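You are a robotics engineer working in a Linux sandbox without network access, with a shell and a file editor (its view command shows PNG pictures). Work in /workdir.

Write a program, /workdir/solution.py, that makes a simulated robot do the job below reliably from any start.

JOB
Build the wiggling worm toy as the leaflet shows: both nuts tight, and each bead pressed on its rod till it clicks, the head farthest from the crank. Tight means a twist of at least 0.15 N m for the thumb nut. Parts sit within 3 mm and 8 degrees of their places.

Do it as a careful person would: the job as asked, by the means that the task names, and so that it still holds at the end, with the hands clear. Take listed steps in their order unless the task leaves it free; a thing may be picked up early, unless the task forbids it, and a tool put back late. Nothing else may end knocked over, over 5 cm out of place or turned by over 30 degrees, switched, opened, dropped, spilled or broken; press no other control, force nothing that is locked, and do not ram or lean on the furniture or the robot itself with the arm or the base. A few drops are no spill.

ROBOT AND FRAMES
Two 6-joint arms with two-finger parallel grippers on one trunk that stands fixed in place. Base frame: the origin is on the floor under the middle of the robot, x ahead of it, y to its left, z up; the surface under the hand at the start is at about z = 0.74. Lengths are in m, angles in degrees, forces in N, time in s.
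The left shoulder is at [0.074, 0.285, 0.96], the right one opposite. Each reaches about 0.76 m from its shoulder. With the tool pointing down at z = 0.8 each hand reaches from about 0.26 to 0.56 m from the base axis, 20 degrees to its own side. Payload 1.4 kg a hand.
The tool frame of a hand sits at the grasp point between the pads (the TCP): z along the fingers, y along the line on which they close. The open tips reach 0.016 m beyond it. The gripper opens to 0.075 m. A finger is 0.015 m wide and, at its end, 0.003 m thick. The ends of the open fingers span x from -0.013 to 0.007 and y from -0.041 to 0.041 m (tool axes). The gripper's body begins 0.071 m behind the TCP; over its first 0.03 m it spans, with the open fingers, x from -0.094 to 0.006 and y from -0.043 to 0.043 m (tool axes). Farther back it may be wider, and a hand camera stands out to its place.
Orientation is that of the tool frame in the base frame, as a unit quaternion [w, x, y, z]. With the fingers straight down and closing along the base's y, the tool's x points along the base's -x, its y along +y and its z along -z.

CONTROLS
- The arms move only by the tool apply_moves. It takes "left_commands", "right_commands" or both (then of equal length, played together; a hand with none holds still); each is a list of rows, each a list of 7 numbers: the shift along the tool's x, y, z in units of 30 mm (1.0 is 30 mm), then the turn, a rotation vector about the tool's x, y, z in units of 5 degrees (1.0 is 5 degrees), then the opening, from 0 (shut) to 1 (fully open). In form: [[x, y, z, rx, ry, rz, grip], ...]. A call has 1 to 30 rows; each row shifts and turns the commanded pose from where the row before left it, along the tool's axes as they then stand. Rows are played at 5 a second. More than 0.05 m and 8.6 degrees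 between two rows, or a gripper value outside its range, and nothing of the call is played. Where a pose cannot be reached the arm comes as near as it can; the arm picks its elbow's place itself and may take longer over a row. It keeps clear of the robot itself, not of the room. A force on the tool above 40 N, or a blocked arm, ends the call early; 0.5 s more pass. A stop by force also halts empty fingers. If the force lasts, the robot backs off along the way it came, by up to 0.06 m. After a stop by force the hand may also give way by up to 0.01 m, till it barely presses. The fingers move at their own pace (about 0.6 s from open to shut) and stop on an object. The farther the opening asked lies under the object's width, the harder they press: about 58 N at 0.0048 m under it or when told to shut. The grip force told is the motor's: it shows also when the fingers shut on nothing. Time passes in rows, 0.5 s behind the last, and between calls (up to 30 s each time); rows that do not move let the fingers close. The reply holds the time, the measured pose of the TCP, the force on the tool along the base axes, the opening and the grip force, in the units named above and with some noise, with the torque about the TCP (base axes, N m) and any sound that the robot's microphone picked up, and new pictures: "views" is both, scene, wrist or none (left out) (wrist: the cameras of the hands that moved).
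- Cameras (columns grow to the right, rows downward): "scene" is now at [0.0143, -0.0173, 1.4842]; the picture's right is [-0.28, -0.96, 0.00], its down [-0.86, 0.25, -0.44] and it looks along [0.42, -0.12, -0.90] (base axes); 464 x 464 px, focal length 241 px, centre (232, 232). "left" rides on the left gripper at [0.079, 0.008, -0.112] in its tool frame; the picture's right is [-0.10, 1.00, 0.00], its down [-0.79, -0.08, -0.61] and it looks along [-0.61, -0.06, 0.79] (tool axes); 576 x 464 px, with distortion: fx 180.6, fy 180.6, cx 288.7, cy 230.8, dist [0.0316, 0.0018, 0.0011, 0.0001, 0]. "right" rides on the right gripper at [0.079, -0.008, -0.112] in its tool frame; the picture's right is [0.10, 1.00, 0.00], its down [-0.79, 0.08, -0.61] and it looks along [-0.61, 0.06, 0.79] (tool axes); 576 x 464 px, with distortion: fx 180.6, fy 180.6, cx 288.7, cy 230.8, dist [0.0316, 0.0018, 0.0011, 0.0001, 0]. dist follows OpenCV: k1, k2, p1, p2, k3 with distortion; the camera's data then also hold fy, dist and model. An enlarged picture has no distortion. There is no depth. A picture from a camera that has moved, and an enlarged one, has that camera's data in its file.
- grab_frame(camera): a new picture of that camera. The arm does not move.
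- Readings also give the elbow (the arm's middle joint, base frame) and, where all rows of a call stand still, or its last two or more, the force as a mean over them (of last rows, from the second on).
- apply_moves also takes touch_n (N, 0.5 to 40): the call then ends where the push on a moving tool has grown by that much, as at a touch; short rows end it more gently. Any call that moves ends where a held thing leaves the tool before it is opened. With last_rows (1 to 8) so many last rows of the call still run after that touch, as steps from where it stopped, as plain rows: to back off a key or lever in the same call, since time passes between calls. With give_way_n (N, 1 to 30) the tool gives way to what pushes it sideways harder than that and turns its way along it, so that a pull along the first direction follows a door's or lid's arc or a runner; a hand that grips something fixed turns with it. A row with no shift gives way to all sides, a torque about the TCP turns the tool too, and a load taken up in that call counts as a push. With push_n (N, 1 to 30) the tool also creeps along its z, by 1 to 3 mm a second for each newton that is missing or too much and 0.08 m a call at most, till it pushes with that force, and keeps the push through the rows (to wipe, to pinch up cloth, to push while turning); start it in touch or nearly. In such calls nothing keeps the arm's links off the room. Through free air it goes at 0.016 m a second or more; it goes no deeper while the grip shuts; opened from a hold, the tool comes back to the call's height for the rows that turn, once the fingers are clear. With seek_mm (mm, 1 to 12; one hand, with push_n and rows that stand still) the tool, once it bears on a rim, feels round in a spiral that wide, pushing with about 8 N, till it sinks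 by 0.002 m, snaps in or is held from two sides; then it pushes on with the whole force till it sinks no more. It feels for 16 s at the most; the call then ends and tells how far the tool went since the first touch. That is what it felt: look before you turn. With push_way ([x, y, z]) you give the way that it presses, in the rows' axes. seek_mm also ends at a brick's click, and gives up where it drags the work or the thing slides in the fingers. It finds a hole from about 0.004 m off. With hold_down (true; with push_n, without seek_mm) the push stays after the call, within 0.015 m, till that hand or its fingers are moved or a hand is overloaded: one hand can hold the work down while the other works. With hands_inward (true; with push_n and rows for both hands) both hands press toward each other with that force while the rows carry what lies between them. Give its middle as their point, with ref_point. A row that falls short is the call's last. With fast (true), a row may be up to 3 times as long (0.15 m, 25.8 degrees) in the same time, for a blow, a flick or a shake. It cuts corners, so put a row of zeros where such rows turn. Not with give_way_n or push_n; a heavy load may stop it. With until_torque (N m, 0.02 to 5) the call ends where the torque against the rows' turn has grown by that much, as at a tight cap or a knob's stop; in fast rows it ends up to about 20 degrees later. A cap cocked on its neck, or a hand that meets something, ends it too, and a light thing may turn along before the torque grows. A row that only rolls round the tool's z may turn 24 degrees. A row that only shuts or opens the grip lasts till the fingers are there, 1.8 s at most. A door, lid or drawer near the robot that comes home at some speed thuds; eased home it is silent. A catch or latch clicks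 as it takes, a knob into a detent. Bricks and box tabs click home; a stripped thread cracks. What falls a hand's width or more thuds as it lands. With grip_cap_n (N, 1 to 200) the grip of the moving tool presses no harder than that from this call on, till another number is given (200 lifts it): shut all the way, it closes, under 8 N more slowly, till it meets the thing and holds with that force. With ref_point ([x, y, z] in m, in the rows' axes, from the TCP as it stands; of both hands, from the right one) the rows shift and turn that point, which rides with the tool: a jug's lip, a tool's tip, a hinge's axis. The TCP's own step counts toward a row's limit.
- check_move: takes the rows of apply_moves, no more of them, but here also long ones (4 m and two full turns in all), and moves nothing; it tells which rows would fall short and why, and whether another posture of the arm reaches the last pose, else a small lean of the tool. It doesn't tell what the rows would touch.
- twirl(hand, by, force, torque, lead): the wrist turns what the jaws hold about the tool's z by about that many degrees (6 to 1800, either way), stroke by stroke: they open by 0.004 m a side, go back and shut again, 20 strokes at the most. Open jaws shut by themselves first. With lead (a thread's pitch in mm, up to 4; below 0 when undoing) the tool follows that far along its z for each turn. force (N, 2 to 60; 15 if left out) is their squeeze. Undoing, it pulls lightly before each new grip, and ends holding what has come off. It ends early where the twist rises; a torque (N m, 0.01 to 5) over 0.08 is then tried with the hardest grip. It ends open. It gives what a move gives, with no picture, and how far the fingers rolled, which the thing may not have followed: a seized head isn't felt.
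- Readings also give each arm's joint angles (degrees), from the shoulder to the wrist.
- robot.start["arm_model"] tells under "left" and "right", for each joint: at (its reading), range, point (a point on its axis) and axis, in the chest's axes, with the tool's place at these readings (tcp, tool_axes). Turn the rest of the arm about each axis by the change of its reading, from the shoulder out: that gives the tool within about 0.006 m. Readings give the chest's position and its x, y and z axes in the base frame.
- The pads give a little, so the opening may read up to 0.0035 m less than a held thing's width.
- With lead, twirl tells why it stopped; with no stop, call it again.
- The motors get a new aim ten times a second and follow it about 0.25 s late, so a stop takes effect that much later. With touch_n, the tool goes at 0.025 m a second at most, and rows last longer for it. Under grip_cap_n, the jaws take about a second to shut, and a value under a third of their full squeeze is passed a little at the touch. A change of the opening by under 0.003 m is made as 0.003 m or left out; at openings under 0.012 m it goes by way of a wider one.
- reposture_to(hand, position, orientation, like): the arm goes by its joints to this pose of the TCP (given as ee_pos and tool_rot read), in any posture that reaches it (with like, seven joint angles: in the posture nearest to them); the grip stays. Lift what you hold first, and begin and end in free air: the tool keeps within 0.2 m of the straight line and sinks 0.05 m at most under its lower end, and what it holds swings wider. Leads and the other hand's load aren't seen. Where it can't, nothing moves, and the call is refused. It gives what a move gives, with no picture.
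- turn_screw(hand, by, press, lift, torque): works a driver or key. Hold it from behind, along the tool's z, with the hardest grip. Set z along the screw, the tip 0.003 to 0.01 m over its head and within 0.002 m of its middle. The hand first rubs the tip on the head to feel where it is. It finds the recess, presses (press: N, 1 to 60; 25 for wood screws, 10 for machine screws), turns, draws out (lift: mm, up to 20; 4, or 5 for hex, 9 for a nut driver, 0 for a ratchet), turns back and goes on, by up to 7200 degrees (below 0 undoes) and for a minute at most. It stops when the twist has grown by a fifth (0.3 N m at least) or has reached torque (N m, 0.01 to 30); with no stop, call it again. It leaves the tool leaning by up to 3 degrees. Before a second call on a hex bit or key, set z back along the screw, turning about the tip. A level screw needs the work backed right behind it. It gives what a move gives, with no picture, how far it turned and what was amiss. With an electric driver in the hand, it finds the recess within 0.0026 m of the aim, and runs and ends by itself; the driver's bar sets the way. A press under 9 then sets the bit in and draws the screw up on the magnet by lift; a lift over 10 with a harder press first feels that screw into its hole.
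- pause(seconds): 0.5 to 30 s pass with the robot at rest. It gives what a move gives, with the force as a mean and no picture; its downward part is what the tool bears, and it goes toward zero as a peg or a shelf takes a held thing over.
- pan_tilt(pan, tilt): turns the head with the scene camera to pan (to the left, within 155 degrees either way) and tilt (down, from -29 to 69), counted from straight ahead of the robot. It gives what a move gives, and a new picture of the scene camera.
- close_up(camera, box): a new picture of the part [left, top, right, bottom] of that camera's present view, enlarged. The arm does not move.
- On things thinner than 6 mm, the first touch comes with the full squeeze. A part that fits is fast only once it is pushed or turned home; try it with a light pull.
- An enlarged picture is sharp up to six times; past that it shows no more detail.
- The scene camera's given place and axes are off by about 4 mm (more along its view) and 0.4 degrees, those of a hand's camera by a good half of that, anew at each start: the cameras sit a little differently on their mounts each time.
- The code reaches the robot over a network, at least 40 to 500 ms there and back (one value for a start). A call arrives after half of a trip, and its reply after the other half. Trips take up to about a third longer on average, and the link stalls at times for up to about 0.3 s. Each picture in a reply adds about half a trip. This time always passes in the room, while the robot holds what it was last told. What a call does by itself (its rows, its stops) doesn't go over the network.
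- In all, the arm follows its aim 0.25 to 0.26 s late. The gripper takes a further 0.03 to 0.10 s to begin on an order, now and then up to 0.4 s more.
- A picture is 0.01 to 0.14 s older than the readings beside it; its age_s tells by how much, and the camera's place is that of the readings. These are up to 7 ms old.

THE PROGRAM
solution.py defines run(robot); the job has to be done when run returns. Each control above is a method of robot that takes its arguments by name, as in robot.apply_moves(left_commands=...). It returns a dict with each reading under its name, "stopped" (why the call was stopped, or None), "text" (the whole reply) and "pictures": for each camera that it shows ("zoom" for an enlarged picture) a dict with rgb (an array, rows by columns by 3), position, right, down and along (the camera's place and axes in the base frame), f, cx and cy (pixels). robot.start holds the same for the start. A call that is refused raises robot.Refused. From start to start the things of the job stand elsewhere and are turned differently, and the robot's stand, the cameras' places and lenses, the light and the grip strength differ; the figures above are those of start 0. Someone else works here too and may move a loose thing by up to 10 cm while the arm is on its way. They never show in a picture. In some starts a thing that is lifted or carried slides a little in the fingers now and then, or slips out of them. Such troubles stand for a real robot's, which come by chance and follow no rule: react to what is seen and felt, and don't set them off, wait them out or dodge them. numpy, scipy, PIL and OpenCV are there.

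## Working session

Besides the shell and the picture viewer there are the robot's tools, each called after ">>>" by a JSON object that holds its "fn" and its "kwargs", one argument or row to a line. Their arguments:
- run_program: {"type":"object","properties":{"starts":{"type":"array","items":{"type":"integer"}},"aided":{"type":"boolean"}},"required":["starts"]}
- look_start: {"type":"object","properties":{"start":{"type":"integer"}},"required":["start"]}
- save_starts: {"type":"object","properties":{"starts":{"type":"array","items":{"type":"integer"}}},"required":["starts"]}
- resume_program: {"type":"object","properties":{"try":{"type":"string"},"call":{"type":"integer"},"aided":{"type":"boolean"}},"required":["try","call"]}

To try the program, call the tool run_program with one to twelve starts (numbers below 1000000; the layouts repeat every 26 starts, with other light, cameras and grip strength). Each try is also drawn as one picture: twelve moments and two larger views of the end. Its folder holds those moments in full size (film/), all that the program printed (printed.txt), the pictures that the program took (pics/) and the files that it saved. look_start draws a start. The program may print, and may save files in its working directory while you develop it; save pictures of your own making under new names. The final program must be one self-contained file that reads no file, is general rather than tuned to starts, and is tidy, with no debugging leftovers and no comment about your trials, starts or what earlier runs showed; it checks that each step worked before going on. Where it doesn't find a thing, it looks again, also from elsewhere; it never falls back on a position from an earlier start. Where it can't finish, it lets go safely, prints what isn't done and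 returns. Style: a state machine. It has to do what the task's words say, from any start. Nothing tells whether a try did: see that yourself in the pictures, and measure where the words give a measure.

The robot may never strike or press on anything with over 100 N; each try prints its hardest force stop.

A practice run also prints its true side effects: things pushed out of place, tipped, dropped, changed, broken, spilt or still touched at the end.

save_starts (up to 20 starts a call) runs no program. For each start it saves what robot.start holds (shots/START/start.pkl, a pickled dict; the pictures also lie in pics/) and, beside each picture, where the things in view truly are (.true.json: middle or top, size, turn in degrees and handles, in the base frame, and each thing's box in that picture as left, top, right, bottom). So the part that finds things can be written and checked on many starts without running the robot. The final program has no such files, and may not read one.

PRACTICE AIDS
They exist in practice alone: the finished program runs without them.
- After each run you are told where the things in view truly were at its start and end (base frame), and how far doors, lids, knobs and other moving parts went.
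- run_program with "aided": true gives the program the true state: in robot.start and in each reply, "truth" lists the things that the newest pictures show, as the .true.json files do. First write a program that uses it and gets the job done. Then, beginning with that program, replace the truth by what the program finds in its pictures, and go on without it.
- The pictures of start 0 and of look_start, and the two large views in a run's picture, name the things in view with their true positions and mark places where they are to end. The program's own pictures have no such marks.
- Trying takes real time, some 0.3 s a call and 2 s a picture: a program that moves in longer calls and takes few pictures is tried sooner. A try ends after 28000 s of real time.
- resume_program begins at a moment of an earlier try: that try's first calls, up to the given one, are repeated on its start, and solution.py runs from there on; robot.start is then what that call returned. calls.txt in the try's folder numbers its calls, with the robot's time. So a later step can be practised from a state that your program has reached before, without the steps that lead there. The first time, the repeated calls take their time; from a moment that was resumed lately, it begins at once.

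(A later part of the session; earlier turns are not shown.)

```bash
cd /workdir; cat src/find.py
```

```text
# ---------------------------------------------------------------- finding things
ROUGH = mm(6, 4, 3, 2, 1.2, 0.7, 0.5)
FINE = mm(2.5, 1.5, 0.8, 0.4)
WIDE = np.r_[ROUGH[:3], FINE]


def blobs(mask, least):
    """Middles (pixels) of a mask's patches of at least so many pixels."""
    _, _, stats, middles = cv2.connectedComponentsWithStats(mask.astype(np.uint8))
    return middles[1:][stats[1:, cv2.CC_STAT_AREA] >= least]


def mat_region(view):
    """Mask of all that lies within the mat's outline."""
    mask = grow(shrink(view.mat_mask(), 1), 5).astype(np.uint8)
    contours = cv2.findContours(mask, cv2.RETR_EXTERNAL, cv2.CHAIN_APPROX_SIMPLE)[0]
    region = np.zeros_like(mask)
    if contours:
        cv2.fillConvexPoly(region, cv2.convexHull(max(contours, key=cv2.contourArea)), 1)
    return region > 0


def rough_toy(view):
    """The toy's pose from its row of orange cams and its red crank, or None."""
    region = mat_region(view)
    cams = view.on_level(blobs(shrink(COLOURS["cam"](view) & region, 1), 20), MAT_Z + 0.046)
    if len(cams) < 8:
        return None
    near = [np.sort(np.linalg.norm(cams - c, axis=1))[1] < 0.04 for c in cams]
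    cams = cams[near, :2]
    if len(cams) < 7:
        return None
    middle = vec(*cams.mean(0), MAT_Z)
    along = np.r_[np.linalg.svd(cams - cams.mean(0))[2][0], 0]
    red = view.on_level(blobs(COLOURS["nut"](view) & region, 15), MAT_Z + 0.062)
    if not len(red):
        return None
    along *= min((1, -1), key=lambda s: np.linalg.norm((red - middle + 0.18 * s * along)[:, :2], axis=1).min())
    return Pose(np.c_[np.cross(along, EZ), along, EZ], middle)


def find_mat(views, near):
    """A crossing of the mat's grid close to a point, with the grid's direction."""
    points, ways = [], []
    for view in views:
        uv, n, _ = grid_points(view)
        points.append(view.on_level(uv, MAT_Z))
        ways.append(view.on_level(uv + n[:, ::-1] * (1, -1), MAT_Z) - points[-1])
    points, ways = np.vstack(points) - near, np.vstack(ways)
    yaw = np.degrees(np.angle(np.exp(4j * np.arctan2(ways[:, 1], ways[:, 0])).sum())) / 4

    def waves(a):
        return np.exp(2j * np.pi * (points @ turn(EZ, a))[:, :2] / GRID).sum(0)

    yaw = max(yaw + np.arange(-3, 3, 0.05), key=lambda a: np.abs(waves(a)).sum())
    return Pose(turn(EZ, yaw), near) @ Pose(None, np.r_[np.angle(waves(yaw)) * GRID / (2 * np.pi), 0])


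class Bench:
    """What is known of the work: the toy, the site where it first stood on the mat, and the parts."""

    def __init__(self, site):
        self.site, self.toy, self.phase, self.parts = site, site, 0.0, []
        self.empty_spots = []  # where a part seemed to be, but a close look showed none

    def room(self, *without, margin=0.0):
        boxes = [(self.toy, *box) for box in TOY_BOXES + STUDS]
        boxes += [(self.site, *box) for box in (RACK, HOLDER, MAT, TABLE)] + [(self.site @ LEAFLET[0], *LEAFLET[1:])]
        return Room(boxes, [part for part in self.parts if part not in without], margin)

    def fitted(self, kind, place):
        return next((part for part in self.parts if (part.kind, part.place) == (kind, place)), None)

    def loose(self, kind):
        return [part for part in self.parts if part.kind == kind and part.place is None]

    def missing(self):
        """The kinds of which fewer parts are known than the toy needs."""
        return list(collections.Counter(kind for kind, _ in STEPS) - collections.Counter(part.kind for part in self.parts))

    def is_ready(self, part):
        """Whether a loose part can go straight to its place. A bead has to stand on its flat, on the mat."""
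        standing = part.pose.R[2, 2] > 0.99 and self.floor_under(part.pose.p, 0.003) == MAT_Z
        return part.kind not in BEADS or (standing and not part.maybe_tipped)

    def home(self, kind, place):
        """Where a part belongs, and how far above that it first meets what takes it."""
        if kind in BEADS:
            top = self.fitted("rod", place).pose @ (ROD_HALF * EZ)
            return Pose(self.toy.R, top - BEAD_SEAT * EZ), BEAD_FLAT + BEAD_SEAT
        if kind == "rod":
            x, y, z = cam_middles(self.phase)[place]
            z += np.sqrt(CAM_R ** 2 - max(abs(x) - 0.003, 0) ** 2)
            point, entry = vec(0, y, z + ROD_HALF), BAR_TOP - z
        elif kind == "nut":
            point, entry = vec(0, STUD_Y[place], BAR_TOP + NUT_HALF), STUD_TOP - BAR_TOP
        elif kind == "bar":
            point, entry = (BAR_TOP - BAR_HALF[2]) * EZ, STUD_TOP - POSTS[0][1][2]
        else:
            point, entry = CARD_HOME, SLOTS[0][1][2] - CARD_HOME[2]
        return self.toy @ Pose(None, point), entry

    def is_home(self, part, proud=0.0):
        """Whether a fitted part is at its place, or stands at most so far proud of it. A bead sways with its rod."""
        off = self.home(part.kind, part.place)[0].inv() @ part.pose
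        log("   placed", part.kind, part.place, off.p * 1e3, angle(off.R[:, 2], EZ))  # DEV
        aside = 0.008 if part.kind in BEADS else 0.0035
        return norm(off.p[:2]) < aside and -0.0035 < off.p[2] < proud + 0.0035 and angle(off.R[:, 2], EZ) < 8

    def floor_under(self, point, inset=0.0):
        """Height of the mat or the table under a point."""
        p = (self.site.inv() @ point)[..., :2]
        return np.where(np.all((p > MAT[0][:2] + inset) & (p < MAT[1][:2] - inset), -1), MAT_Z, TABLE_Z)

    def in_sight(self, view, points, own=None, boxes=TOY_BOXES):
        """Which points neither the kit nor the robot hide in a view. They may belong to a part of their own."""
        others = [part for part in self.parts
                  if not (own and part.kind == own.kind and (part.kind in SCREENS or part.pose.gap(own.pose)[0] < 0.02))]
        screens = [(own.pose if own and own.kind == "frame" else self.toy, boxes), (self.site, [RACK, HOLDER, MAT]),
                   (self.site @ LEAFLET[0], [LEAFLET[1:]])]
        screens += [(part.pose, [SCREENS[part.kind]]) for part in others if part.kind in SCREENS]
        seen = view.sample(view.project(points), view.blocked) < 0.5
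        for pose, solids in screens:
            back = pose.inv()
            seen &= ~behind(back @ points, back @ view.pose.p, solids)
        for part in others:
            if part.kind in BEADS and (own or part.place is not None):
                seen &= ~behind_ball(points, view.pose.p, part.pose.p, BEAD_R)
        return seen

    def fit(self, views, kind, pose, reaches, shift=0.004, tilt=4.0, axes=np.eye(3), pivot=None):
        """Pose of a part near a guess, which is good to shift (m) and tilt (degrees) along each of the axes."""
        sigma = np.r_[np.broadcast_to(shift, 3), np.radians(np.broadcast_to(tilt, 3)) * (kind not in BEADS), kind in SWELL]
        free = np.eye(7)[:, sigma > 0]

        def at(x):
            return pose.turned(rot(axes @ free[3:6] @ x), pivot).shifted(axes @ free[:3] @ x)

        def shape(x, view):
            now = at(x)
            rows, seen = OUTLINES[kind](now.inv() @ view.pose.p)
            return placed(now, rows * np.r_[1 + SWELL.get(kind, 0 * EZ) * (free[6] @ x), 1, 1, 1]), seen

        def sight(x, view, points):
            return self.in_sight(view, points, Part(kind, at(x)))

        def colour(view):
            return COLOURS[kind](view) | (kind in BEADS and COLOURS["grey"](view) | (view.val < 0.14))

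        fit = Fit(views, shape, np.zeros(free.shape[1]), sigma @ free, reaches, colour if kind in COLOURS else None, sight)
        fit.pose = at(fit.x)
        return fit

    def move_toy(self, pose):
        shift, self.toy = pose @ self.toy.inv(), pose
        for part in self.parts:
            if part.place is not None:
                part.pose = shift @ part.pose

    def track_toy(self, views, toy=None):
        """Follows the toy, which is light and slides, from where it was or from a new guess: by its bar once
        that is on, else by its frame. Tells whether the views show it."""
        bar = self.fitted("bar", 0)
        kind, on_toy = ("bar", self.toy.inv() @ bar.pose) if bar else ("frame", Pose())
        pose = (toy or self.toy) @ on_toy

        def fit_from(guess, reaches):
            return self.fit(views, kind, guess, reaches, mm(4, 4, 0), (0, 0, 1.5))

        fit = fit_from(pose, FINE)
        if fit.share < 0.55:
            guesses = [pose @ Pose(turn(EZ, yaw), mm(x, y, 0)) for x, y, yaw in
                       ((0, 0, 0), (8, 0, 0), (-8, 0, 0), (0, 8, 0), (0, -8, 0), (0, 0, 3), (0, 0, -3))]
            other = max((fit_from(guess, WIDE) for guess in guesses), key=lambda f: f.share)
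            fit = other if other.share > fit.share + 0.05 else fit
        log("   toy", kind, (pose.inv() @ fit.pose).p[:2] * 1e3, np.degrees(rotvec(pose.R.T @ fit.pose.R)[2]), fit.share, fit.count)  # DEV
        dbg("toy", views, fit, toy=self.toy, pose=fit.pose)  # DEV
        if fit.share > 0.4 and fit.count > 40:
            self.move_toy(fit.pose @ on_toy.inv())
            return True
        return False

    def track_cams(self, views):
        """Follows the camshaft, which turns under a hard push on a rod, and what rides on it."""
        def shape(x, view):
            eye = self.toy.inv() @ view.pose.p
            rows = np.vstack([flanks(c - CAM_HALF * EY, c + CAM_HALF * EY, CAM_R, eye, 6) for c in cam_middles(x[0])])
            return placed(self.toy, rows), np.ones(len(rows), bool)

        def sight(_, view, points):
            return self.in_sight(view, points, boxes=FRAME_BOXES)

        fit = max((Fit(views, shape, [self.phase + d], [20], FINE, COLOURS["cam"], sight) for d in range(0, 360, 40)),
                  key=lambda f: f.count * f.share)
        log("   cams", wrap(fit.x[0]), fit.share, fit.count, fit.error)  # DEV
        if fit.share > 0.4 and fit.count > 15:
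            before = [self.home("rod", i)[0].p for i in range(8)]
            self.phase = wrap(fit.x[0])
            for part in self.parts:
                if part.place is not None and part.kind in BEADS + ("rod",):
                    part.pose = part.pose.shifted(self.home("rod", part.place)[0].p - before[part.place])
        return fit  # DEV

    def round_spots(self, view, kind, near=None, radius=0.0):
        """Places where something round of the kind's size and colour seems to lie, best first."""
        size, height = (NUT_R, NUT_HALF) if kind == "nut" else (BEAD_R, BEAD_FLAT)
        x, y = np.meshgrid(np.arange(-0.23, 0.32, 0.003), np.arange(-0.56, 0.45, 0.003))
        X = self.site @ np.c_[x.ravel(), y.ravel(), np.zeros(x.size)]
        if near is not None:
            X = X[np.linalg.norm((X - near)[:, :2], axis=1) < radius]
        X[:, 2] = self.floor_under(X, -0.006) + height
        mask = COLOURS[kind](view).astype(np.float32)
        X = X[view.inside(view.project(X), 5) & (view.scale(X) * size > 7)]
        X = X[view.sample(view.project(X), cv2.blur(mask, (15, 15))) > 0.4]
        X = X[self.in_sight(view, X + 0.004 * EZ)]
        u = np.cross(X - view.pose.p, view.pose.R[:, 1])
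        v = np.cross(X - view.pose.p, u)
        u, v = (size * a / np.linalg.norm(a, axis=1, keepdims=True) for a in (u, v))
        a = np.arange(16)[:, None] * np.pi / 8
        uv = view.project(X)
        spokes = (view.project(X + u) - uv)[:, None] * np.cos(a) + (view.project(X + v) - uv)[:, None] * np.sin(a)
        core, inner, outer = (uv[:, None] + k * spokes for k in (0.45, 0.78, 1.22))
        fill = (view.sample(core, mask).mean(1) + view.sample(inner, mask).mean(1)) / 2
        step = np.linalg.norm(np.sqrt(view.sample(inner) + 4) - np.sqrt(view.sample(outer) + 4), axis=2)
        rim = np.minimum(step / 1.6, 1).mean(1)
        spots = []
        for i in np.argsort(-(fill + rim - 0.5 * view.sample(outer, mask).mean(1))):
            if fill[i] > 0.68 and rim[i] > 0.7 and all(norm(X[i] - s) > 0.018 for s in spots):
                spots.append(X[i])
        return spots[:10]

    def resting_tilts(self, point, reach, tilt):
        """Ways for a flat part to lie at a point: level, or leaning over an edge of the mat."""
        p = self.site.inv() @ point
        ways = [np.eye(3)]
        for out, gap in ((-EX, p[0] - MAT[0][0]), (-EY, p[1] - MAT[0][1]), (EY, MAT[1][1] - p[1])):
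            if abs(gap) < reach:
                ways.append(turn(np.cross(EZ, self.site.R @ out), tilt))
        return ways

    def find_round(self, views, kind, near=None, radius=0.0):
        """Fits of the loose nuts, or beads of a kind, that the views show."""
        found = []
        for view in views:
            for spot in self.round_spots(view, kind, near, radius):
                if any(norm(spot - f.pose.p) < 0.02 for f in found):
                    continue
                guesses = [Pose(None, spot)]
                if kind == "nut":
                    edgewise = view.on_level(view.project(spot), MAT_Z + 0.0035)
                    guesses += [Pose(R, edgewise) for R in self.resting_tilts(spot, 0.02, 32)[1:]]
                shift = mm(5, 5, 2 if kind == "nut" else 0)
                fit = max((self.fit(views, kind, g, ROUGH[1:], shift, (5, 5, 15)) for g in guesses), key=lambda f: f.share)
                if fit.share > 0.6 and fit.count > 35 and all(norm(fit.pose.p - f.pose.p) > 0.02 for f in found):
                    found.append(fit)
        return found

    def find_bar(self, views):
        """Fits of the loose guide bar, found by its row of holes."""
        holes = []
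        for view in views:
            size = 2 * int(0.008 * view.scale(self.site.p)) + 1
            around = cv2.morphologyEx(view.val, cv2.MORPH_CLOSE, np.ones((size, size), np.uint8))
            brown = (COLOURS["bar"](view) & (view.val > 0.6 * around)).astype(np.float32)
            for X in view.on_level(blobs(view.val < 0.55 * around, size ** 2 / 14), MAT_Z + 2 * BAR_HALF[2]):
                rim = view.project(ring(X, EZ, 0.009, 16)[:, :3])
                if view.inside(rim).all() and view.sample(rim, brown).mean() > 0.9:
                    if all(norm(X - h) > 0.008 for h in holes):
                        holes.append(X)
        pattern, best = np.array(ROD_Y + list(STUD_Y)), (6.5, None)
        for a, b in itertools.combinations(holes, 2):
            for y in pattern if norm(b - a) > 0.11 else ():
                gaps = np.linalg.norm((a + np.outer(pattern - y, unit(b - a)))[:, None] - np.array(holes), axis=2)
                score = tukey(gaps.min(1), 0.008).sum()
                best = max(best, (score, (a - y * unit(b - a), unit(b - a))), key=lambda c: c[0])
        if best[1] is None:
            return []
        top, along = best[1]
        along *= np.sign(along @ self.site.R[:, 1])
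        level = np.c_[np.cross(along, EZ), along, EZ]
        guesses = []
        for R in self.resting_tilts(top, 0.025, 22):
            for drop in (0, 0.004, 0.009):
                p = views[0].on_level(views[0].project(top), top[2] - drop)
                guesses.append(Pose(R @ level, p - BAR_HALF[2] * R[:, 2]))
        fit = max((self.fit(views, "bar", g, ROUGH[2:]) for g in guesses), key=lambda f: f.share)
        return [fit] if fit.share > 0.5 else []

    def find(self, views, kind, near, radius):
        """Fits of the loose parts of a kind that the views show."""
        if kind == "bar":
            return self.find_bar(views)
        if kind == "card":
            fits = [self.fit(views, kind, self.site @ Pose(None, CARD_START), ROUGH[2:], mm(1, 4, 0.3), (0, 4, 0.5))]
        elif kind == "rod":
            fits = [self.fit(views, kind, self.site @ Pose(None, hole + ROD_HALF * EZ), FINE, mm(1, 1, 0), (1, 1, 0))
                    for hole in RACK_HOLES]
        else:
            return self.find_round(views, kind, near, radius)
        log("   find", kind, vec(*(f.share for f in fits)))  # DEV
        return [fit for fit in fits if fit.share > 0.35]

    def update(self, views, kinds, near=None, radius=0.0):
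        """Adds the loose parts that the views show and that aren't known yet."""
        for kind in kinds:
            for fit in self.find(views, kind, near, radius):
                if all(norm(p - fit.pose.p) > 0.015 for p in [part.pose.p for part in self.parts] + self.empty_spots):
                    self.parts.append(Part(kind, fit.pose))

    def confirm(self, views, part):
        """Corrects a part's pose by the views. Tells whether they show it where it was thought to be."""
        loose, pivot, guesses = part.place is None, None, [part.pose]
        shift, tilt = mm(4, 4, 1) if loose else mm(2, 2, 2), (3, 3, 2)
        if part.kind == "nut":
            tilt = (3, 3, 15) if loose else (0, 0, 10)
        elif part.kind in BEADS and loose:
            shift = mm(4, 4, 0)
        elif part.kind == "rod" and part.pose.R[2, 2] > 0.9:
            shift, tilt, pivot = mm(1.5, 1.5, 0.3), (3, 3, 0), part.pose @ mm(0, 0, -30)
            if not loose:
                shift, pivot = mm(0.4, 0.4, 0.3), self.toy @ vec(0, ROD_Y[part.place], BAR_TOP - BAR_HALF[2])
                guesses = [self.home("rod", part.place)[0].turned(turn(axis, 2), pivot) for axis in (EX, EY, -EX, -EY)]
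        fit = max((self.fit(views, part.kind, guess, reaches, shift, tilt, pivot=pivot)
                   for guess in guesses for reaches in (FINE, WIDE)), key=lambda f: f.share)
        log("   seen", part.kind, (fit.pose.p - part.pose.p) * 1e3, np.degrees(rotvec(fit.pose.R @ part.pose.R.T)), fit.share, fit.count, "sw", fit.x[-1])  # DEV
        dbg(("loose_" if loose else "fitted_") + part.kind, views, fit, pose=fit.pose, toy=self.toy)  # DEV
        if fit.share < 0.42:
            return False
        part.pose = fit.pose
        return True
```

```bash
cd /workdir; cat src/arm.py
```

```text
# ---------------------------------------------------------------- an arm
JAWS = 0.075
PAD, CORNER = mm(0, 0, 9.5), mm(6.5, 0, 16)  # middle of the fingertips' pads and their front corner in the tool's axes
# A finger's edges and the balls that fill it, with y counted from its pad; then the balls of the rest of the hand.
FINGER_BACK = np.array([(6.5, 2.73, 15), (6.5, 7.39, -11), (6.5, 16.23, -32)]) / 1000
FINGER_FACE = np.array([(6.5, 0, 16), (-5, 0.07, 16), (-13, -0.18, 6.6), (-30, 0.87, -11.5)]) / 1000
FINGER_BALLS = np.array([(4.7, 1.3, 14.2, 1.9), (-3.5, 1.3, 14.2, 1.9), (4, 1.8, 7, 2.6), (-3, 1.8, 7, 2.6),
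                         (-10, 1.8, 6, 2.6), (3, 2.7, -2, 3.5), (-7, 2.7, -2, 3.5), (-18, 2.7, -3, 3.5),
                         (2, 3.5, -12, 5), (-11, 3.5, -12, 5), (-26, 3.5, -13, 5), (0, 6, -25, 8), (-18, 6, -25, 8),
                         (-38, 5, -24, 8), (-3, 9, -43, 12), (-26, 9, -43, 12), (-52, 6, -37, 12), (-76, 4, -45, 13),
                         (-8, 6, -63, 15), (-42, 6, -63, 15), (-76, 4, -63, 15)]) / 1000
HAND_BALLS = np.array([(x, y, -90, 27) for x in (-16, -44, -72) for y in (-21, 21)]
                      + [(-44, 0, -125, 38), (-44, 0, -166, 42), (25, 0, -125, 16), (55, 0, -125, 16),
                         (86, -8, -121, 24), (86, 8, -121, 24)]) / 1000


def finger_outline(width):
    rows = [edge(a, b, n) for line, counts in ((FINGER_BACK, (12, 12)), (FINGER_FACE, (5, 6, 12)))
            for a, b, n in zip(line, line[1:], counts)] + [edge(mm(6.5, 0.5, 16), mm(6.5, 2.1, 16), 4)]
    rows = np.vstack(rows) + np.r_[width / 2 * EY, 0, 0, 0]
    return np.vstack([rows, rows * (1, -1, 1, 1, -1, 1)])


def hand_balls(width):
    finger = FINGER_BALLS + (0, width / 2, 0, 0)
    return np.vstack([finger, finger * (1, -1, 1, 1), HAND_BALLS])


def eased(n):
    return 0.5 - 0.5 * np.cos(np.pi * np.arange(1, n + 1) / n)


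class Slipped(Exception):
    """The held part has left the fingers."""


class Hindered(Exception):
    """A step can't go on as planned."""


class Arm:
    """An arm, moved by where its hand truly is. The motors' readings are off by joint offsets, by sag under
    the arm's weight and by play; a Kalman filter learns these from what the hand's camera sees of the mat."""
    LAG = vec(0.15, 0.27, 0.19, 0.16, 0.18, 0.2)  # degrees by which friction makes each joint trail its aim
    PLAY = vec(0.12, 0.1, 0.1, 0.15, 0.15, 0.2)
    PRIOR = np.r_[PLAY, [3.0] * 6, 0.2, 0.2, 1.0, 1.0, 0.008, 0.008, 0.002]
    STIFFNESS = vec(80, 80, 80, 10, 10, 10)
    MASSES = (1.47, 0.98, 0.47, 0.4, 0.6)

    def __init__(self, robot, side):
        self.robot, self.side = robot, side
        self.chain, self.camera = Chain(side), Camera(robot, side)
        self.errors, self.doubt = np.zeros(len(self.PRIOR)), np.diag(self.PRIOR ** 2)
        self.read(robot.start)
        self.aim, self.lag, self.strive, self.opening = self.chain.pose(self.q), np.zeros(6), np.zeros(6), JAWS
        self.told_mount = self.mount = self.aim.inv() @ self.camera.first.told
        self.mat, self.fixes, self.fixed_at, self.fingers_seen = None, 0, self.q, 0.0
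        self.held, self.in_hand, self.sounds = None, None, ""
        self.rest = Pose(tool_axes(-15 * self.chain.sign, 20), (0.28, -0.36 * self.chain.sign, 1.10))

    # ---- where the hand is
    def read(self, reply):
        w, x, y, z = reply[self.side + "_tool_rot"]
        self.q = self.chain.solve(Pose(Rotation.from_quat([x, y, z, w]).as_matrix(), reply[self.side + "_ee_pos"]))[0]
        self.force = vec(*reply.get(self.side + "_mean force", reply[self.side + "_wrist_force"]))
        self.moment = vec(*reply[self.side + "_moment"])
        self.width = reply[self.side + "_gripper_width"]
        self.reply = reply

    def error_terms(self, q):
        """How the filter's angle errors add to the joint angles in a posture."""
        points, axes, tool = self.chain.joints(q)
        middles = np.vstack([(points[1:5] + points[2:6]) / 2, tool @ mm(-44, 0, -90)])
        levers = (middles[None] - points[:, None]) * np.triu(np.ones((6, 6)))[:, 1:, None]
        moment = np.tensordot(levers, self.MASSES, (1, 0))
        torque = 9.81 * (axes[:, 1] * moment[:, 0] - axes[:, 0] * moment[:, 1])
        return np.hstack([np.eye(6), np.eye(6), np.diag(torque)[:, 1:5]])

    def true_pose(self, q):
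        return self.chain.pose(q + self.error_terms(q) @ self.errors[:-3]).shifted(self.errors[-3:])

    def angles(self, T):
        """The readings at which the hand truly has a pose."""
        q = true = self.chain.solve(T.shifted(-self.errors[-3:]))[0]
        for _ in range(2):
            q = true - self.error_terms(q) @ self.errors[:-3]
        return q

    @property
    def tool(self):
        return self.true_pose(self.q)

    @property
    def load(self):
        """Pose of the held part."""
        return self.tool @ self.in_hand

    @property
    def is_calibrated(self):
        return self.fixes >= 3 and self.fingers_seen > 0.45

    @property
    def has_lost_load(self):
        return bool(self.held) and self.width < 0.45 * THICKNESS[self.held.kind]

    @property
    def heard_snap(self):
        return "snap" in self.sounds or "click" in self.sounds

    def picture(self, way, focal):
        view = self.camera.view(way, focal)
        self.q = self.chain.solve(view.told @ self.told_mount.inv())[0]
        view.pose = self.mount
        finger = np.vstack([FINGER_BACK, FINGER_FACE, mm(6.5, 0, -60), mm(6.5, 22, -60), mm(-70, 0, -40)])
        for piece in ((0, 1, 3, 4, 5), (1, 2, 5, 6, 7, 8, 9)):
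            for s in (1, -1):
                view.block((finger[list(piece)] + self.width / 2 * EY) * (1, s, 1))
        view.pose = self.tool @ self.mount
        return view

    def zoom(self, point, size):
        """An enlarged picture that shows about size (m) round a point."""
        way = (self.tool @ self.mount).inv() @ point
        return self.picture(way, self.camera.first.h * max(way[2], 0.05) / size)

    def look(self):
        """A wide picture, with which the hand's pose is corrected if it shows enough of the mat."""
        view = self.picture(vec(0, -0.52, 1), 320)
        fade = np.r_[[0.7 * np.exp(-norm(self.q - self.fixed_at) / 20)] * 6, np.ones(len(self.PRIOR) - 6)]
        self.errors, self.fixed_at = self.errors * fade, self.q
        self.doubt = self.doubt * np.outer(fade, fade) + np.diag((1 - fade ** 2) * self.PRIOR ** 2)
        guess = self.tool @ self.mount
        found = fit_grid([view], self.mat, guess, *((0.02, 8.0) if self.fixes < 3 else (0.008, 3.0)))
        view.located = found is not None and (self.fixes < 3 or guess.gap(found[0])[0] < 0.015)
        if view.located:
            pose, info = found
            points, axes, _ = self.chain.joints(self.q)
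            J = np.radians(np.vstack([np.cross(axes, guess.p - points).T, axes.T]))
            H = np.c_[J @ self.error_terms(self.q), np.eye(6, 3)]
            noise = 1.5 * np.linalg.inv(info) + np.diag([0.00008 ** 2] * 3 + [0.0003 ** 2] * 3)
            gain = self.doubt @ H.T @ np.linalg.inv(H @ self.doubt @ H.T + noise)
            before = self.tool  # DEV
            self.errors = self.errors + gain @ np.r_[pose.p - guess.p, rotvec(pose.R @ guess.R.T)]
            guess = self.tool @ self.mount
            if self.fixes < 3:
                self.errors = self.errors + gain @ np.r_[pose.p - guess.p, rotvec(pose.R @ guess.R.T)]
            self.doubt = self.doubt - gain @ H @ self.doubt
            self.fixes += 1
            log("   look", self.side, (self.tool.p - before.p) * 1e3, np.degrees(rotvec(self.tool.R @ before.R.T)), vec(*fit_grid.last))  # DEV
        else:  # DEV
            log("   look", self.side, "no grid", found and guess.gap(found[0]))  # DEV
        view.pose = self.tool @ self.mount
        return view

    def find_fingers(self):
        """Corrects the camera's place on the hand by where it sees the fingertips."""
        views = []
        for width in (0.022, 0.06):
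            self.grip(width)
            views.append(self.picture(vec(0, 0.07, 1), 650))
            views[-1].pose, views[-1].width = self.told_mount, self.width

        def shape(x, view):
            rows = finger_outline(view.width) + np.r_[x, 0, 0, 0]
            return rows, np.ones(len(rows), bool)

        def dark(view):
            on = [(0.0065, s * (view.width / 2 + 0.006), z) for s in (-1, 1) for z in mm(-20, -25, -30)]
            return (view.val < 1.35 * np.median(view.sample(view.project(on), view.val)) + 0.03) & (view.sat < 0.33)

        fit = max((Fit(views, shape, y * EY, [0.01] * 3, mm(4, 3, 2, 1, 0.5, 0.3), dark) for y in mm(-4, 0, 4)),
                  key=lambda f: f.share)
        log("fingers", self.side, fit.x * 1e3, fit.share)  # DEV
        if fit.share > max(self.fingers_seen, 0.45):
            self.mount, self.fingers_seen = self.told_mount.shifted(-fit.x), fit.share

    # ---- what the arm can do
    def strain(self, T):
        """How awkward poses are for the arm: 0 at best, infinite where they are out of reach."""
        q, spare = self.chain.solve(T.shifted(-self.errors[-3:]))
        q = q - self.errors[6:12]
        margin = np.minimum(q - self.chain.LOW, self.chain.HIGH - q).min(-1)
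        cost = 4 / np.maximum(margin, 2) + ((q[..., 4] - 90) / 70) ** 2 + (q[..., 5] / 130) ** 2
        aloft = np.min((T @ HAND_BALLS[:, :3])[..., 2] - HAND_BALLS[:, 3], -1) > TABLE_Z
        return np.where((spare > 0.002) & (margin > 2) & aloft, cost + 0.003 / np.maximum(spare, 0.002), np.inf)

    def clearance(self, room, T, width, load=np.empty((0, 4))):
        """Least gaps between the room and the arm at poses, with balls that it carries (tool axes)."""
        hand = moved_balls(T, np.vstack([hand_balls(width), load]))
        return room.clearance(np.concatenate([hand, self.chain.forearm(self.chain.solve(T)[0])], 1))

    def effort(self, room, T, width, rise):
        """How awkward and how cramped it is to come down to poses from a rise above them."""
        cost, gap = (self.strain(T) + self.strain(T.shifted(rise * EZ))) / 2, np.full(len(T.p), 0.02)
        for h in (0, 0.003, rise / 2, rise):
            live = np.isfinite(cost) & (gap > 0.002)
            gap[live] = np.minimum(gap[live], self.clearance(room, T[live].shifted(h * EZ), width) + 0.002 * (h == 0))
        return np.where(gap > 0.002, cost + 0.003 / np.maximum(gap, 0.002) - 0.15, np.inf)

    def bulk(self):
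        """Balls that fill the arm as it stands."""
        points = self.chain.joints(self.q)[0]
        links = np.vstack([np.linspace(a, b, 8) for a, b in zip(points[1:4], points[2:5])])
        return np.vstack([moved_balls(self.tool, hand_balls(self.width)), np.c_[links, np.full(len(links), 0.045)]])

    # ---- moving
    def send(self, aims, **options):
        """Plays one row for each aim. Tells whether all were played."""
        for first in range(0, len(aims), 30):
            rows = []
            for aim in aims[first:first + 30]:
                step, self.aim = self.aim.inv() @ aim, aim
                rows.append([*map(float, step.p / 0.03), *map(float, np.degrees(rotvec(step.R)) / 5),
                             float(np.clip(self.opening / JAWS, 0, 1))])
            self.read(self.robot.apply_moves(**{self.side + "_commands": rows}, **options))
            self.sounds += str(self.reply.get("heard", ""))
            stopped = self.reply["stopped"] or "out of reach" in self.reply["text"]
            if stopped:
                self.aim, self.lag, self.strive = self.chain.pose(self.q), np.zeros(6), np.zeros(6)
            if self.has_lost_load:
                raise Slipped("the part has slipped from the fingers")
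            if stopped:
                return False
        return True

    def follow(self, postures, free=True, wait=1, strive=np.zeros(6), **options):
        """Goes through joint angles, each aimed at so that friction brings the joints to rest on them, and
        by strive beyond. In free air, where the arm comes to rest also tells where the motors' aim is."""
        aims, last, before = [], self.q, self.strive
        for k, q in enumerate(postures):
            self.lag, last = np.clip(self.lag + 1.5 * (q - last), -self.LAG, self.LAG), q
            self.strive = before + (strive - before) * min((k + 1) / min(len(postures), 4), 1)
            start, aim = aims[-1] if aims else self.aim, self.chain.pose(q + self.lag + self.strive)
            n = int(max(vec(*start.gap(aim)) / (0.048, 8.3))) + 1
            aims += [start.towards(aim, (i + 1) / n) for i in range(n)]
        played = self.send(aims + aims[-1:] * wait, **options)
        if played and free:
            seen = self.chain.pose(self.q + self.lag)
            self.aim = self.aim.towards(seen, min(0.45 + self.aim.gap(seen)[0] / 0.008, 1))
        return played

    def move(self, T, speed=0.06, **options):
        """Goes straight to a pose."""
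        start = self.tool
        n = int(max(vec(*start.gap(T)) / (0.2 * speed, 4))) + 1
        return self.follow([self.angles(start.towards(T, (k + 1) / n)) for k in range(n)], **options)

    def settle(self, T, within=0.0009, points=(PAD,), tries=4):
        """Corrects the hand's pose till some points (tool axes) are close to where they belong."""
        for _ in range(tries):
            miss = (self.tool @ points - T @ points) * (1, 1, 0.5)
            if np.linalg.norm(miss, axis=1).max() < within:
                return
            self.move(T)

    def push(self, poses, force, point=PAD, wait=2, **options):
        """Goes through poses, aiming beyond them by as much as the soft joints need to bear down with a
        force at a point (tool axes)."""
        postures = [self.angles(T) for T in poses]
        torque = self.chain.jacobian(postures[-1]).T @ np.r_[-force * EZ, np.cross(poses[-1].R @ point, -force * EZ)]
        return self.follow(postures, False, wait, np.degrees(torque / self.STIFFNESS), **options)

    def route(self, room, T):
        """Joint angles along a clear way to a pose, or None: straight, or by two raised poses on the way."""
        width = self.width if self.held else max(self.width, self.opening)
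        load = moved_balls(self.in_hand, self.held.balls()) if self.held else np.empty((0, 4))
        ends, last = stacked([self.tool, T]), self.angles(T)
        at_ends = self.clearance(room, ends, width, load) - 0.0015

        def raised(share, part, height):
            low = self.true_pose(self.q + share * (last - self.q))
            high, inward = low.shifted(part * max(height - low.p[2], 0) * EZ), unit((self.chain.base - low.p) * (1, 1, 0))
            near = stacked(high.shifted(d * inward) for d in np.arange(0, 0.2, 0.005))
            reached = np.isfinite(self.strain(near))
            return self.angles(near[np.argmax(reached)] if reached.any() else low)

        slants = ((0, 0), (0.25, 0), (0, 0.25), (0.25, 0.25))
        for margin, rise, (up, down) in itertools.product((0.009, 0.003), np.arange(0, 0.3, 0.025), slants):
            height, parts = ends.p[:, 2].min() + rise, (0.33, 0.67, 1)
            stops = np.array([self.q] + [raised(up * t, t, height) for t in parts]
                             + [raised(1 - down * t, t, height) for t in parts[::-1]] + [last])
            dense = np.vstack([np.linspace(a, b, 2 + int(norm(b - a) / 10)) for a, b in zip(stops, stops[1:])])
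            poses = [self.chain.pose(q) for q in dense]
            rows = np.cumsum([0] + [max(vec(*a.gap(b)) / (0.024, 5.2)) + 1e-6 for a, b in zip(poses, poses[1:])])

            def along(parts):
                return np.array([np.interp(parts * rows[-1], rows, column) for column in dense.T]).T

            way = stacked(self.true_pose(q) for q in along(np.linspace(0, 1, int(3 * rows[-1]) + 3)))
            need = np.min(at_ends + 0.1 * np.linalg.norm(way.p[:, None] - ends.p, axis=2), 1, initial=margin)
            if np.all(self.clearance(room, way, width, load) > need):
                return along(eased(int(rows[-1]) + 3))
        return None

    def travel(self, room, T):
        """Goes to a pose by a clear way."""
        for _ in range(2):
            way = self.route(room, T)
            if way is None:
                log("   NO ROUTE", self.side, self.tool.p, T.p)  # DEV
                break
            if self.follow(way, wait=2) and self.tool.gap(T)[0] < 0.015:
                return
        raise Hindered(f"the {self.side} arm can't get where it has to")

    def grip(self, width, force=200):
        self.opening = width
        self.send([self.aim] * 2, grip_cap_n=force)


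class Head:
    """The scene camera. Its pose is corrected by the mat's grid."""

    def __init__(self, robot, arms):
        self.robot, self.arms, self.camera, self.pose = robot, arms, Camera(robot, "scene"), None

    def turn(self, pan, tilt):
        self.pose = View(self.robot.pan_tilt(pan=float(pan), tilt=float(tilt))["pictures"]["scene"]).told

    def zoom(self, point, size):
        way = self.pose.inv() @ point
        return self.place(self.camera.view(way, self.camera.first.h * way[2] / size))

    def locate(self, views, mat):
        """Fits the camera to the mat's grid, sharing the mismatch between the two. Gives the mat's pose, or None."""
        found = fit_grid(views, mat, self.pose, 0.01, 0.5)
        if found is None:
            return None
        shift, along = self.pose.p - found[0].p, found[0].R[:, 2]
        shift = (shift - 0.8 * along * shift[2] / along[2]) * (1, 1, 0)
        self.pose = found[0].shifted(shift)
        for view in views:
            self.place(view)
        return mat.shifted(shift)

    def place(self, view):
        """Gives a view the camera's pose and marks what the robot hides in it."""
        view.pose = self.pose
        view.blocked[:] = 0
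        view.block([(x, y, TRUNK[0][1][2]) for x in (0, TRUNK[0][1][0]) for y in (-0.44, 0.44)])
        balls = np.vstack([arm.bulk() for arm in self.arms])
        balls = balls[(self.pose.inv() @ balls[:, :3])[:, 2] > 0.1]
        for (u, v), r in zip(view.project(balls[:, :3]), view.scale(balls[:, :3]) * (balls[:, 3] + 0.003)):
            cv2.circle(view.blocked, (int(u), int(v)), int(r), 1.0, -1)
        return view
```

```bash
cd /workdir; cat src/plan.py
```

```text
# ---------------------------------------------------------------- choosing a grip
Grips = collections.namedtuple("Grips", "tools in_hand width costs")
Plan = collections.namedtuple("Plan", "arm tool in_hand width goal is_home cost")
ROUND = [turn(EZ, a) for a in range(0, 360, 15)]
LIFT = 0.032
STRADDLE = 0.016  # opening of the fingertips that press on a bead
STAND_OFF = {"card": 0.012, "bar": 0.012, "nut": 0.012, "rod": 0.012, **{kind: 0.022 for kind in BEADS}}


def backed(tool, height):
    """A hand's pose drawn upward along the faces of its pads."""
    return tool.shifted(height * unit(EZ - tool.R[2, 1] * tool.R[:, 1]))


def holds(part):
    """Where a part may be pinched, in its own axes: thickness, and a list of (point, closing line, cost)."""
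    up = part.pose.R[2]
    if part.kind == "card":
        return 0.003, [(vec(0, k * TOOTH, 0.026), s * EX, 0.4 * abs(k)) for k in range(-2, 3) for s in (1, -1)]
    if part.kind == "bar":
        way = EX if abs(up[2]) > abs(up[0]) else EZ
        return 2 * BAR_HALF @ way, [(0.015 * k * EY, s * way, 0.5 * abs(k)) for k in range(-2, 3) for s in (1, -1)]
    if part.kind == "nut":
        return 0.025, [(0 * EZ, R[:, 0], 0.0) for R in ROUND[1::2]]
    if part.kind == "rod" and abs(up[2]) > 0.9:
        return 2 * ROD_R, [(0.025 * np.sign(up[2]) * EZ, R[:, 0], 0.0) for R in ROUND]
    if part.kind == "rod":
        return 2 * ROD_R, [(z * EZ, s * unit(np.cross(up, EZ)), 0.0) for z in mm(20, -20) for s in (1, -1)]
    ways = [(part.pose.R.T @ R @ turn(EY, lean)[:, 0], abs(lean) / 15) for R in ROUND for lean in (0, 10, -10, 20, -20)]
    return 2 * BEAD_R, [(0 * EZ, way, cost + abs(way[2])) for way, cost in ways if abs(way[2]) < 0.65]


def grips(bench, part):
    """All poses of a hand that take a part; the fingertips stay just off the mat."""
    width, places = holds(part)
    pitches = np.arange(-32, 70, 6)
    pitched = stacked(Pose(turn(EY, -pitch)) @ Pose(None, -PAD) for pitch in pitches)
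    leans = {"card": (0, 5, 10, 15, 20, -5, -10, -15, -20), "bar": (0, 6, -6)}.get(part.kind, (0,))
    level, gripped, costs = [], [], []
    for (point, way, cost), lean in itertools.product(places, leans):
        pose = part.pose @ Pose().turned(turn(EY, lean), mm(0, 0, 5))
        y = pose.R @ way
        if abs(y[2]) < 0.6:
            z = unit(y[2] * y - EZ)
            level.append(Pose(np.c_[np.cross(y, z), y, z], pose @ point))
            gripped.append(pose)
            costs.append(cost + abs(lean) / 5)
    i, k = np.indices((len(level), len(pitches))).reshape(2, -1)
    tools = stacked(level)[i] @ pitched[k]
    tips = tools @ [(x, s * (width / 2 + 0.005), z) for x, _, z in FINGER_FACE for s in (1, -1)]
    rise = np.max(bench.floor_under(tips, -0.003) - tips[..., 2] + 0.0015, 1, initial=0)
    tools, keep = tools.shifted(np.outer(rise, EZ)), rise < 0.0065
    costs = np.array(costs)[i] + ((pitches[k] - 22) / 35) ** 2
    for R in part.bad_grips:
        costs += 2 * np.exp(-4 * np.sum((tools.R - R) ** 2, (1, 2)))
    return Grips(tools[keep], (tools.inv() @ stacked(gripped)[i])[keep], width, costs[keep])


def easiest(arm, room, tools, costs, width, rise, to_beat=np.inf):
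    """Cost and index of the easiest of many poses of a hand, each of which has a cost of its own."""
    bounds, best = costs + (arm.strain(tools) + arm.strain(tools.shifted(rise * EZ))) / 2, (to_beat, None)
    order = np.argsort(bounds)
    for first in range(0, len(order), 300):
        some = order[first:first + 300]
        if bounds[some[0]] >= best[0]:
            break
        totals = costs[some] + arm.effort(room, tools[some], width, rise)
        if totals.min() < best[0]:
            best = totals.min(), some[np.argmin(totals)]
    return best


def best_way_home(arm, room, bench, part, place, options, to_beat=np.inf):
    """The easiest pair of a grip and a pose in which a part is right at its place, or None."""
    home, entry = bench.home(part.kind, place)
    spins = ROUND[:1] if part.kind in ("card", "bar") else ROUND
    if part.kind in ("nut", "rod", "bar") and part.pose.R[2, 2] < 0.6:
        spins = spins + [R @ DOWN for R in spins]
    goals = home @ stacked(map(Pose, spins))
    i, k = np.nonzero(np.isfinite(options.costs[:, None] + np.zeros(len(spins))))
    tools = goals[k] @ options.in_hand.inv()[i]
    costs = options.costs[i] + (tools.R[:, 2, 1] / 0.25) ** 2 + 10 * np.maximum(tools.R[:, 2, 2] + 0.45, 0)
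    cost, n = easiest(arm, room, tools, costs, options.width + 0.003, entry + STAND_OFF[part.kind], to_beat)
    if n is None:
        return None
    return Plan(arm, options.tools[i[n]], options.in_hand[i[n]], options.width, goals[k[n]], True, cost)


def arm_grips(arm, room, options):
    return options._replace(costs=options.costs + arm.effort(room, options.tools, options.width + 0.012, LIFT))


def best_plan(arms, bench, part, place, *gone):
    """The easiest way to take a part and bring it to its place, or None."""
    room, options, best = bench.room(part, *gone), grips(bench, part), None
    for arm in arms:
        to_beat = best.cost if best else np.inf
        best = best_way_home(arm, room, bench, part, place, arm_grips(arm, room, options), to_beat) or best
    return best


def pinch(point, yaw, pitch, pad=PAD):
    """Pose of a hand whose pads are at a point."""
    return Pose(tool_axes(yaw, pitch), point) @ Pose(None, -pad)


class Stroke(collections.namedtuple("Stroke", "arm pitch low high")):
    """The yaws between which an arm can turn something about the vertical."""

    def pose(self, point, yaw):
        return pinch(point, yaw, self.pitch)

    def sweep(self, point, start, end, **options):
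        yaws = np.linspace(start, end, int(abs(end - start) / 8.1) + 2)[1:]
        return self.arm.follow([self.arm.angles(self.pose(point, yaw)) for yaw in yaws], **options)


def best_stroke(arms, room, point, width, span):
    """How to turn something at a point about the vertical, by a span (degrees) at a time if there is room."""
    yaws, best = np.arange(-270, 271, 10), (np.inf, None)
    for arm, pitch in itertools.product(arms, range(4, 65, 6)):
        efforts = arm.effort(room, stacked(pinch(point, yaw, pitch) for yaw in yaws), width, LIFT)
        for n in range(2, int(span / 10) + 3):
            worst = np.lib.stride_tricks.sliding_window_view(efforts, n + 1).max(1)
            cost, i = worst.min() + ((pitch - 22) / 35) ** 2 + max(span - 10 * n, 0) / 15, np.argmin(worst)
            if cost < best[0]:
                best = cost, Stroke(arm, pitch, yaws[i], yaws[i + n])
    return best[1]


def best_pose(arms, room, tools, costs, width, rise):
    """The arm and the pose, out of many with their costs, that is easiest to get to; or two Nones."""
    best = (np.inf, None, None)
    for arm in arms:
        swings = np.linalg.norm(tools.R - arm.tool.R, axis=(1, 2))
        way = 3 * np.linalg.norm(tools.p - arm.tool.p, axis=1) + 0.4 * swings
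        cost, n = easiest(arm, room, tools, costs + way, width, rise, best[0])
        best = best if n is None else (cost, arm, tools[n])
    return best[1:]


def all_round(point, best_pitch, pad=PAD):
    """Poses of a hand from all sides of a point, and costs for their being steeper or flatter than is best."""
    yaws, pitches = np.reshape(np.meshgrid(range(0, 360, 15), range(-14, 65, 6)), (2, -1))
    return stacked(pinch(point, *way, pad) for way in zip(yaws, pitches)), ((pitches - best_pitch) / 25) ** 2


def free_spots(arms, bench, part, place):
    """Free spots of the mat for a round part, and how hard it is to get it from each to its place."""
    spots = bench.site @ stacked(Pose(None, mm(x, y, 0)) for x in range(-155, 86, 60) for y in range(-290, 161, 50))
    berth = np.vstack([np.c_[ring(0.012 * EZ, EZ, r, 12)[:, :3], [0.01] * 12] for r in (0.012, 0.032)])
    spots = spots[bench.room(part).clearance(moved_balls(spots, berth)) > 0.001]
    spots = spots.shifted((NUT_HALF if part.kind == "nut" else BEAD_FLAT) * EZ)
    plans = [best_plan(arms, bench, Part(part.kind, spot), place, part) for spot in spots]
    return spots.p, vec(*(plan.cost if plan else 10 for plan in plans))


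def best_rest(arms, bench, part, place):
    """The easiest way to move a round part to a spot from where it is handy for its place, or None.
    A bead that can't be stood up in one go is left on its side, where the hand has room to tip it further."""
    room, options, best = bench.room(part), grips(bench, part), None
    points, onward = free_spots(arms, bench, part, place)
    points, onward, tipped = np.repeat(points, len(ROUND), 0), np.repeat(onward, len(ROUND)), angle(part.pose.R[:, 2], EZ)
    stable = vec(*(tilt for tilt in BEAD_RESTS if tilt <= max(tipped - 20, 0)))

    def at_spots(pitch):
        R = np.resize(ROUND, (len(points), 3, 3)) @ tool_axes(0, pitch)
        return Pose(R, np.maximum(points, (-9, -9, MAT_Z + 0.011))) @ Pose(None, -PAD)

    for arm in arms:
        taking, costs, width = arm_grips(arm, room, options).costs, onward, options.width + 0.012
        if tipped > 100:
            costs = np.minimum(sum(arm.effort(room, at_spots(pitch), width, LIFT) for pitch in (-26, 44)), 10)
        for pitch in range(-32, 57, 4):
            cost, n = easiest(arm, room, at_spots(pitch), costs, width, LIFT)
            if n is None:
                continue
            R = at_spots(pitch).R[n] @ options.in_hand.R
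            tilts = np.degrees(np.arccos(np.clip(R[:, 2, 2:], -1, 1)))
            totals = cost + taking + np.min(((tilts - stable) / 7) ** 2 + stable / 8, 1)
            i = np.argmin(totals)
            if totals[i] < (best.cost if best else np.inf):
                goal = Pose(R[i], points[n] + 0.001 * (tilts[i] > 5) * EZ)
                best = Plan(arm, options.tools[i], options.in_hand[i], options.width, goal, False, totals[i])
    return best
```

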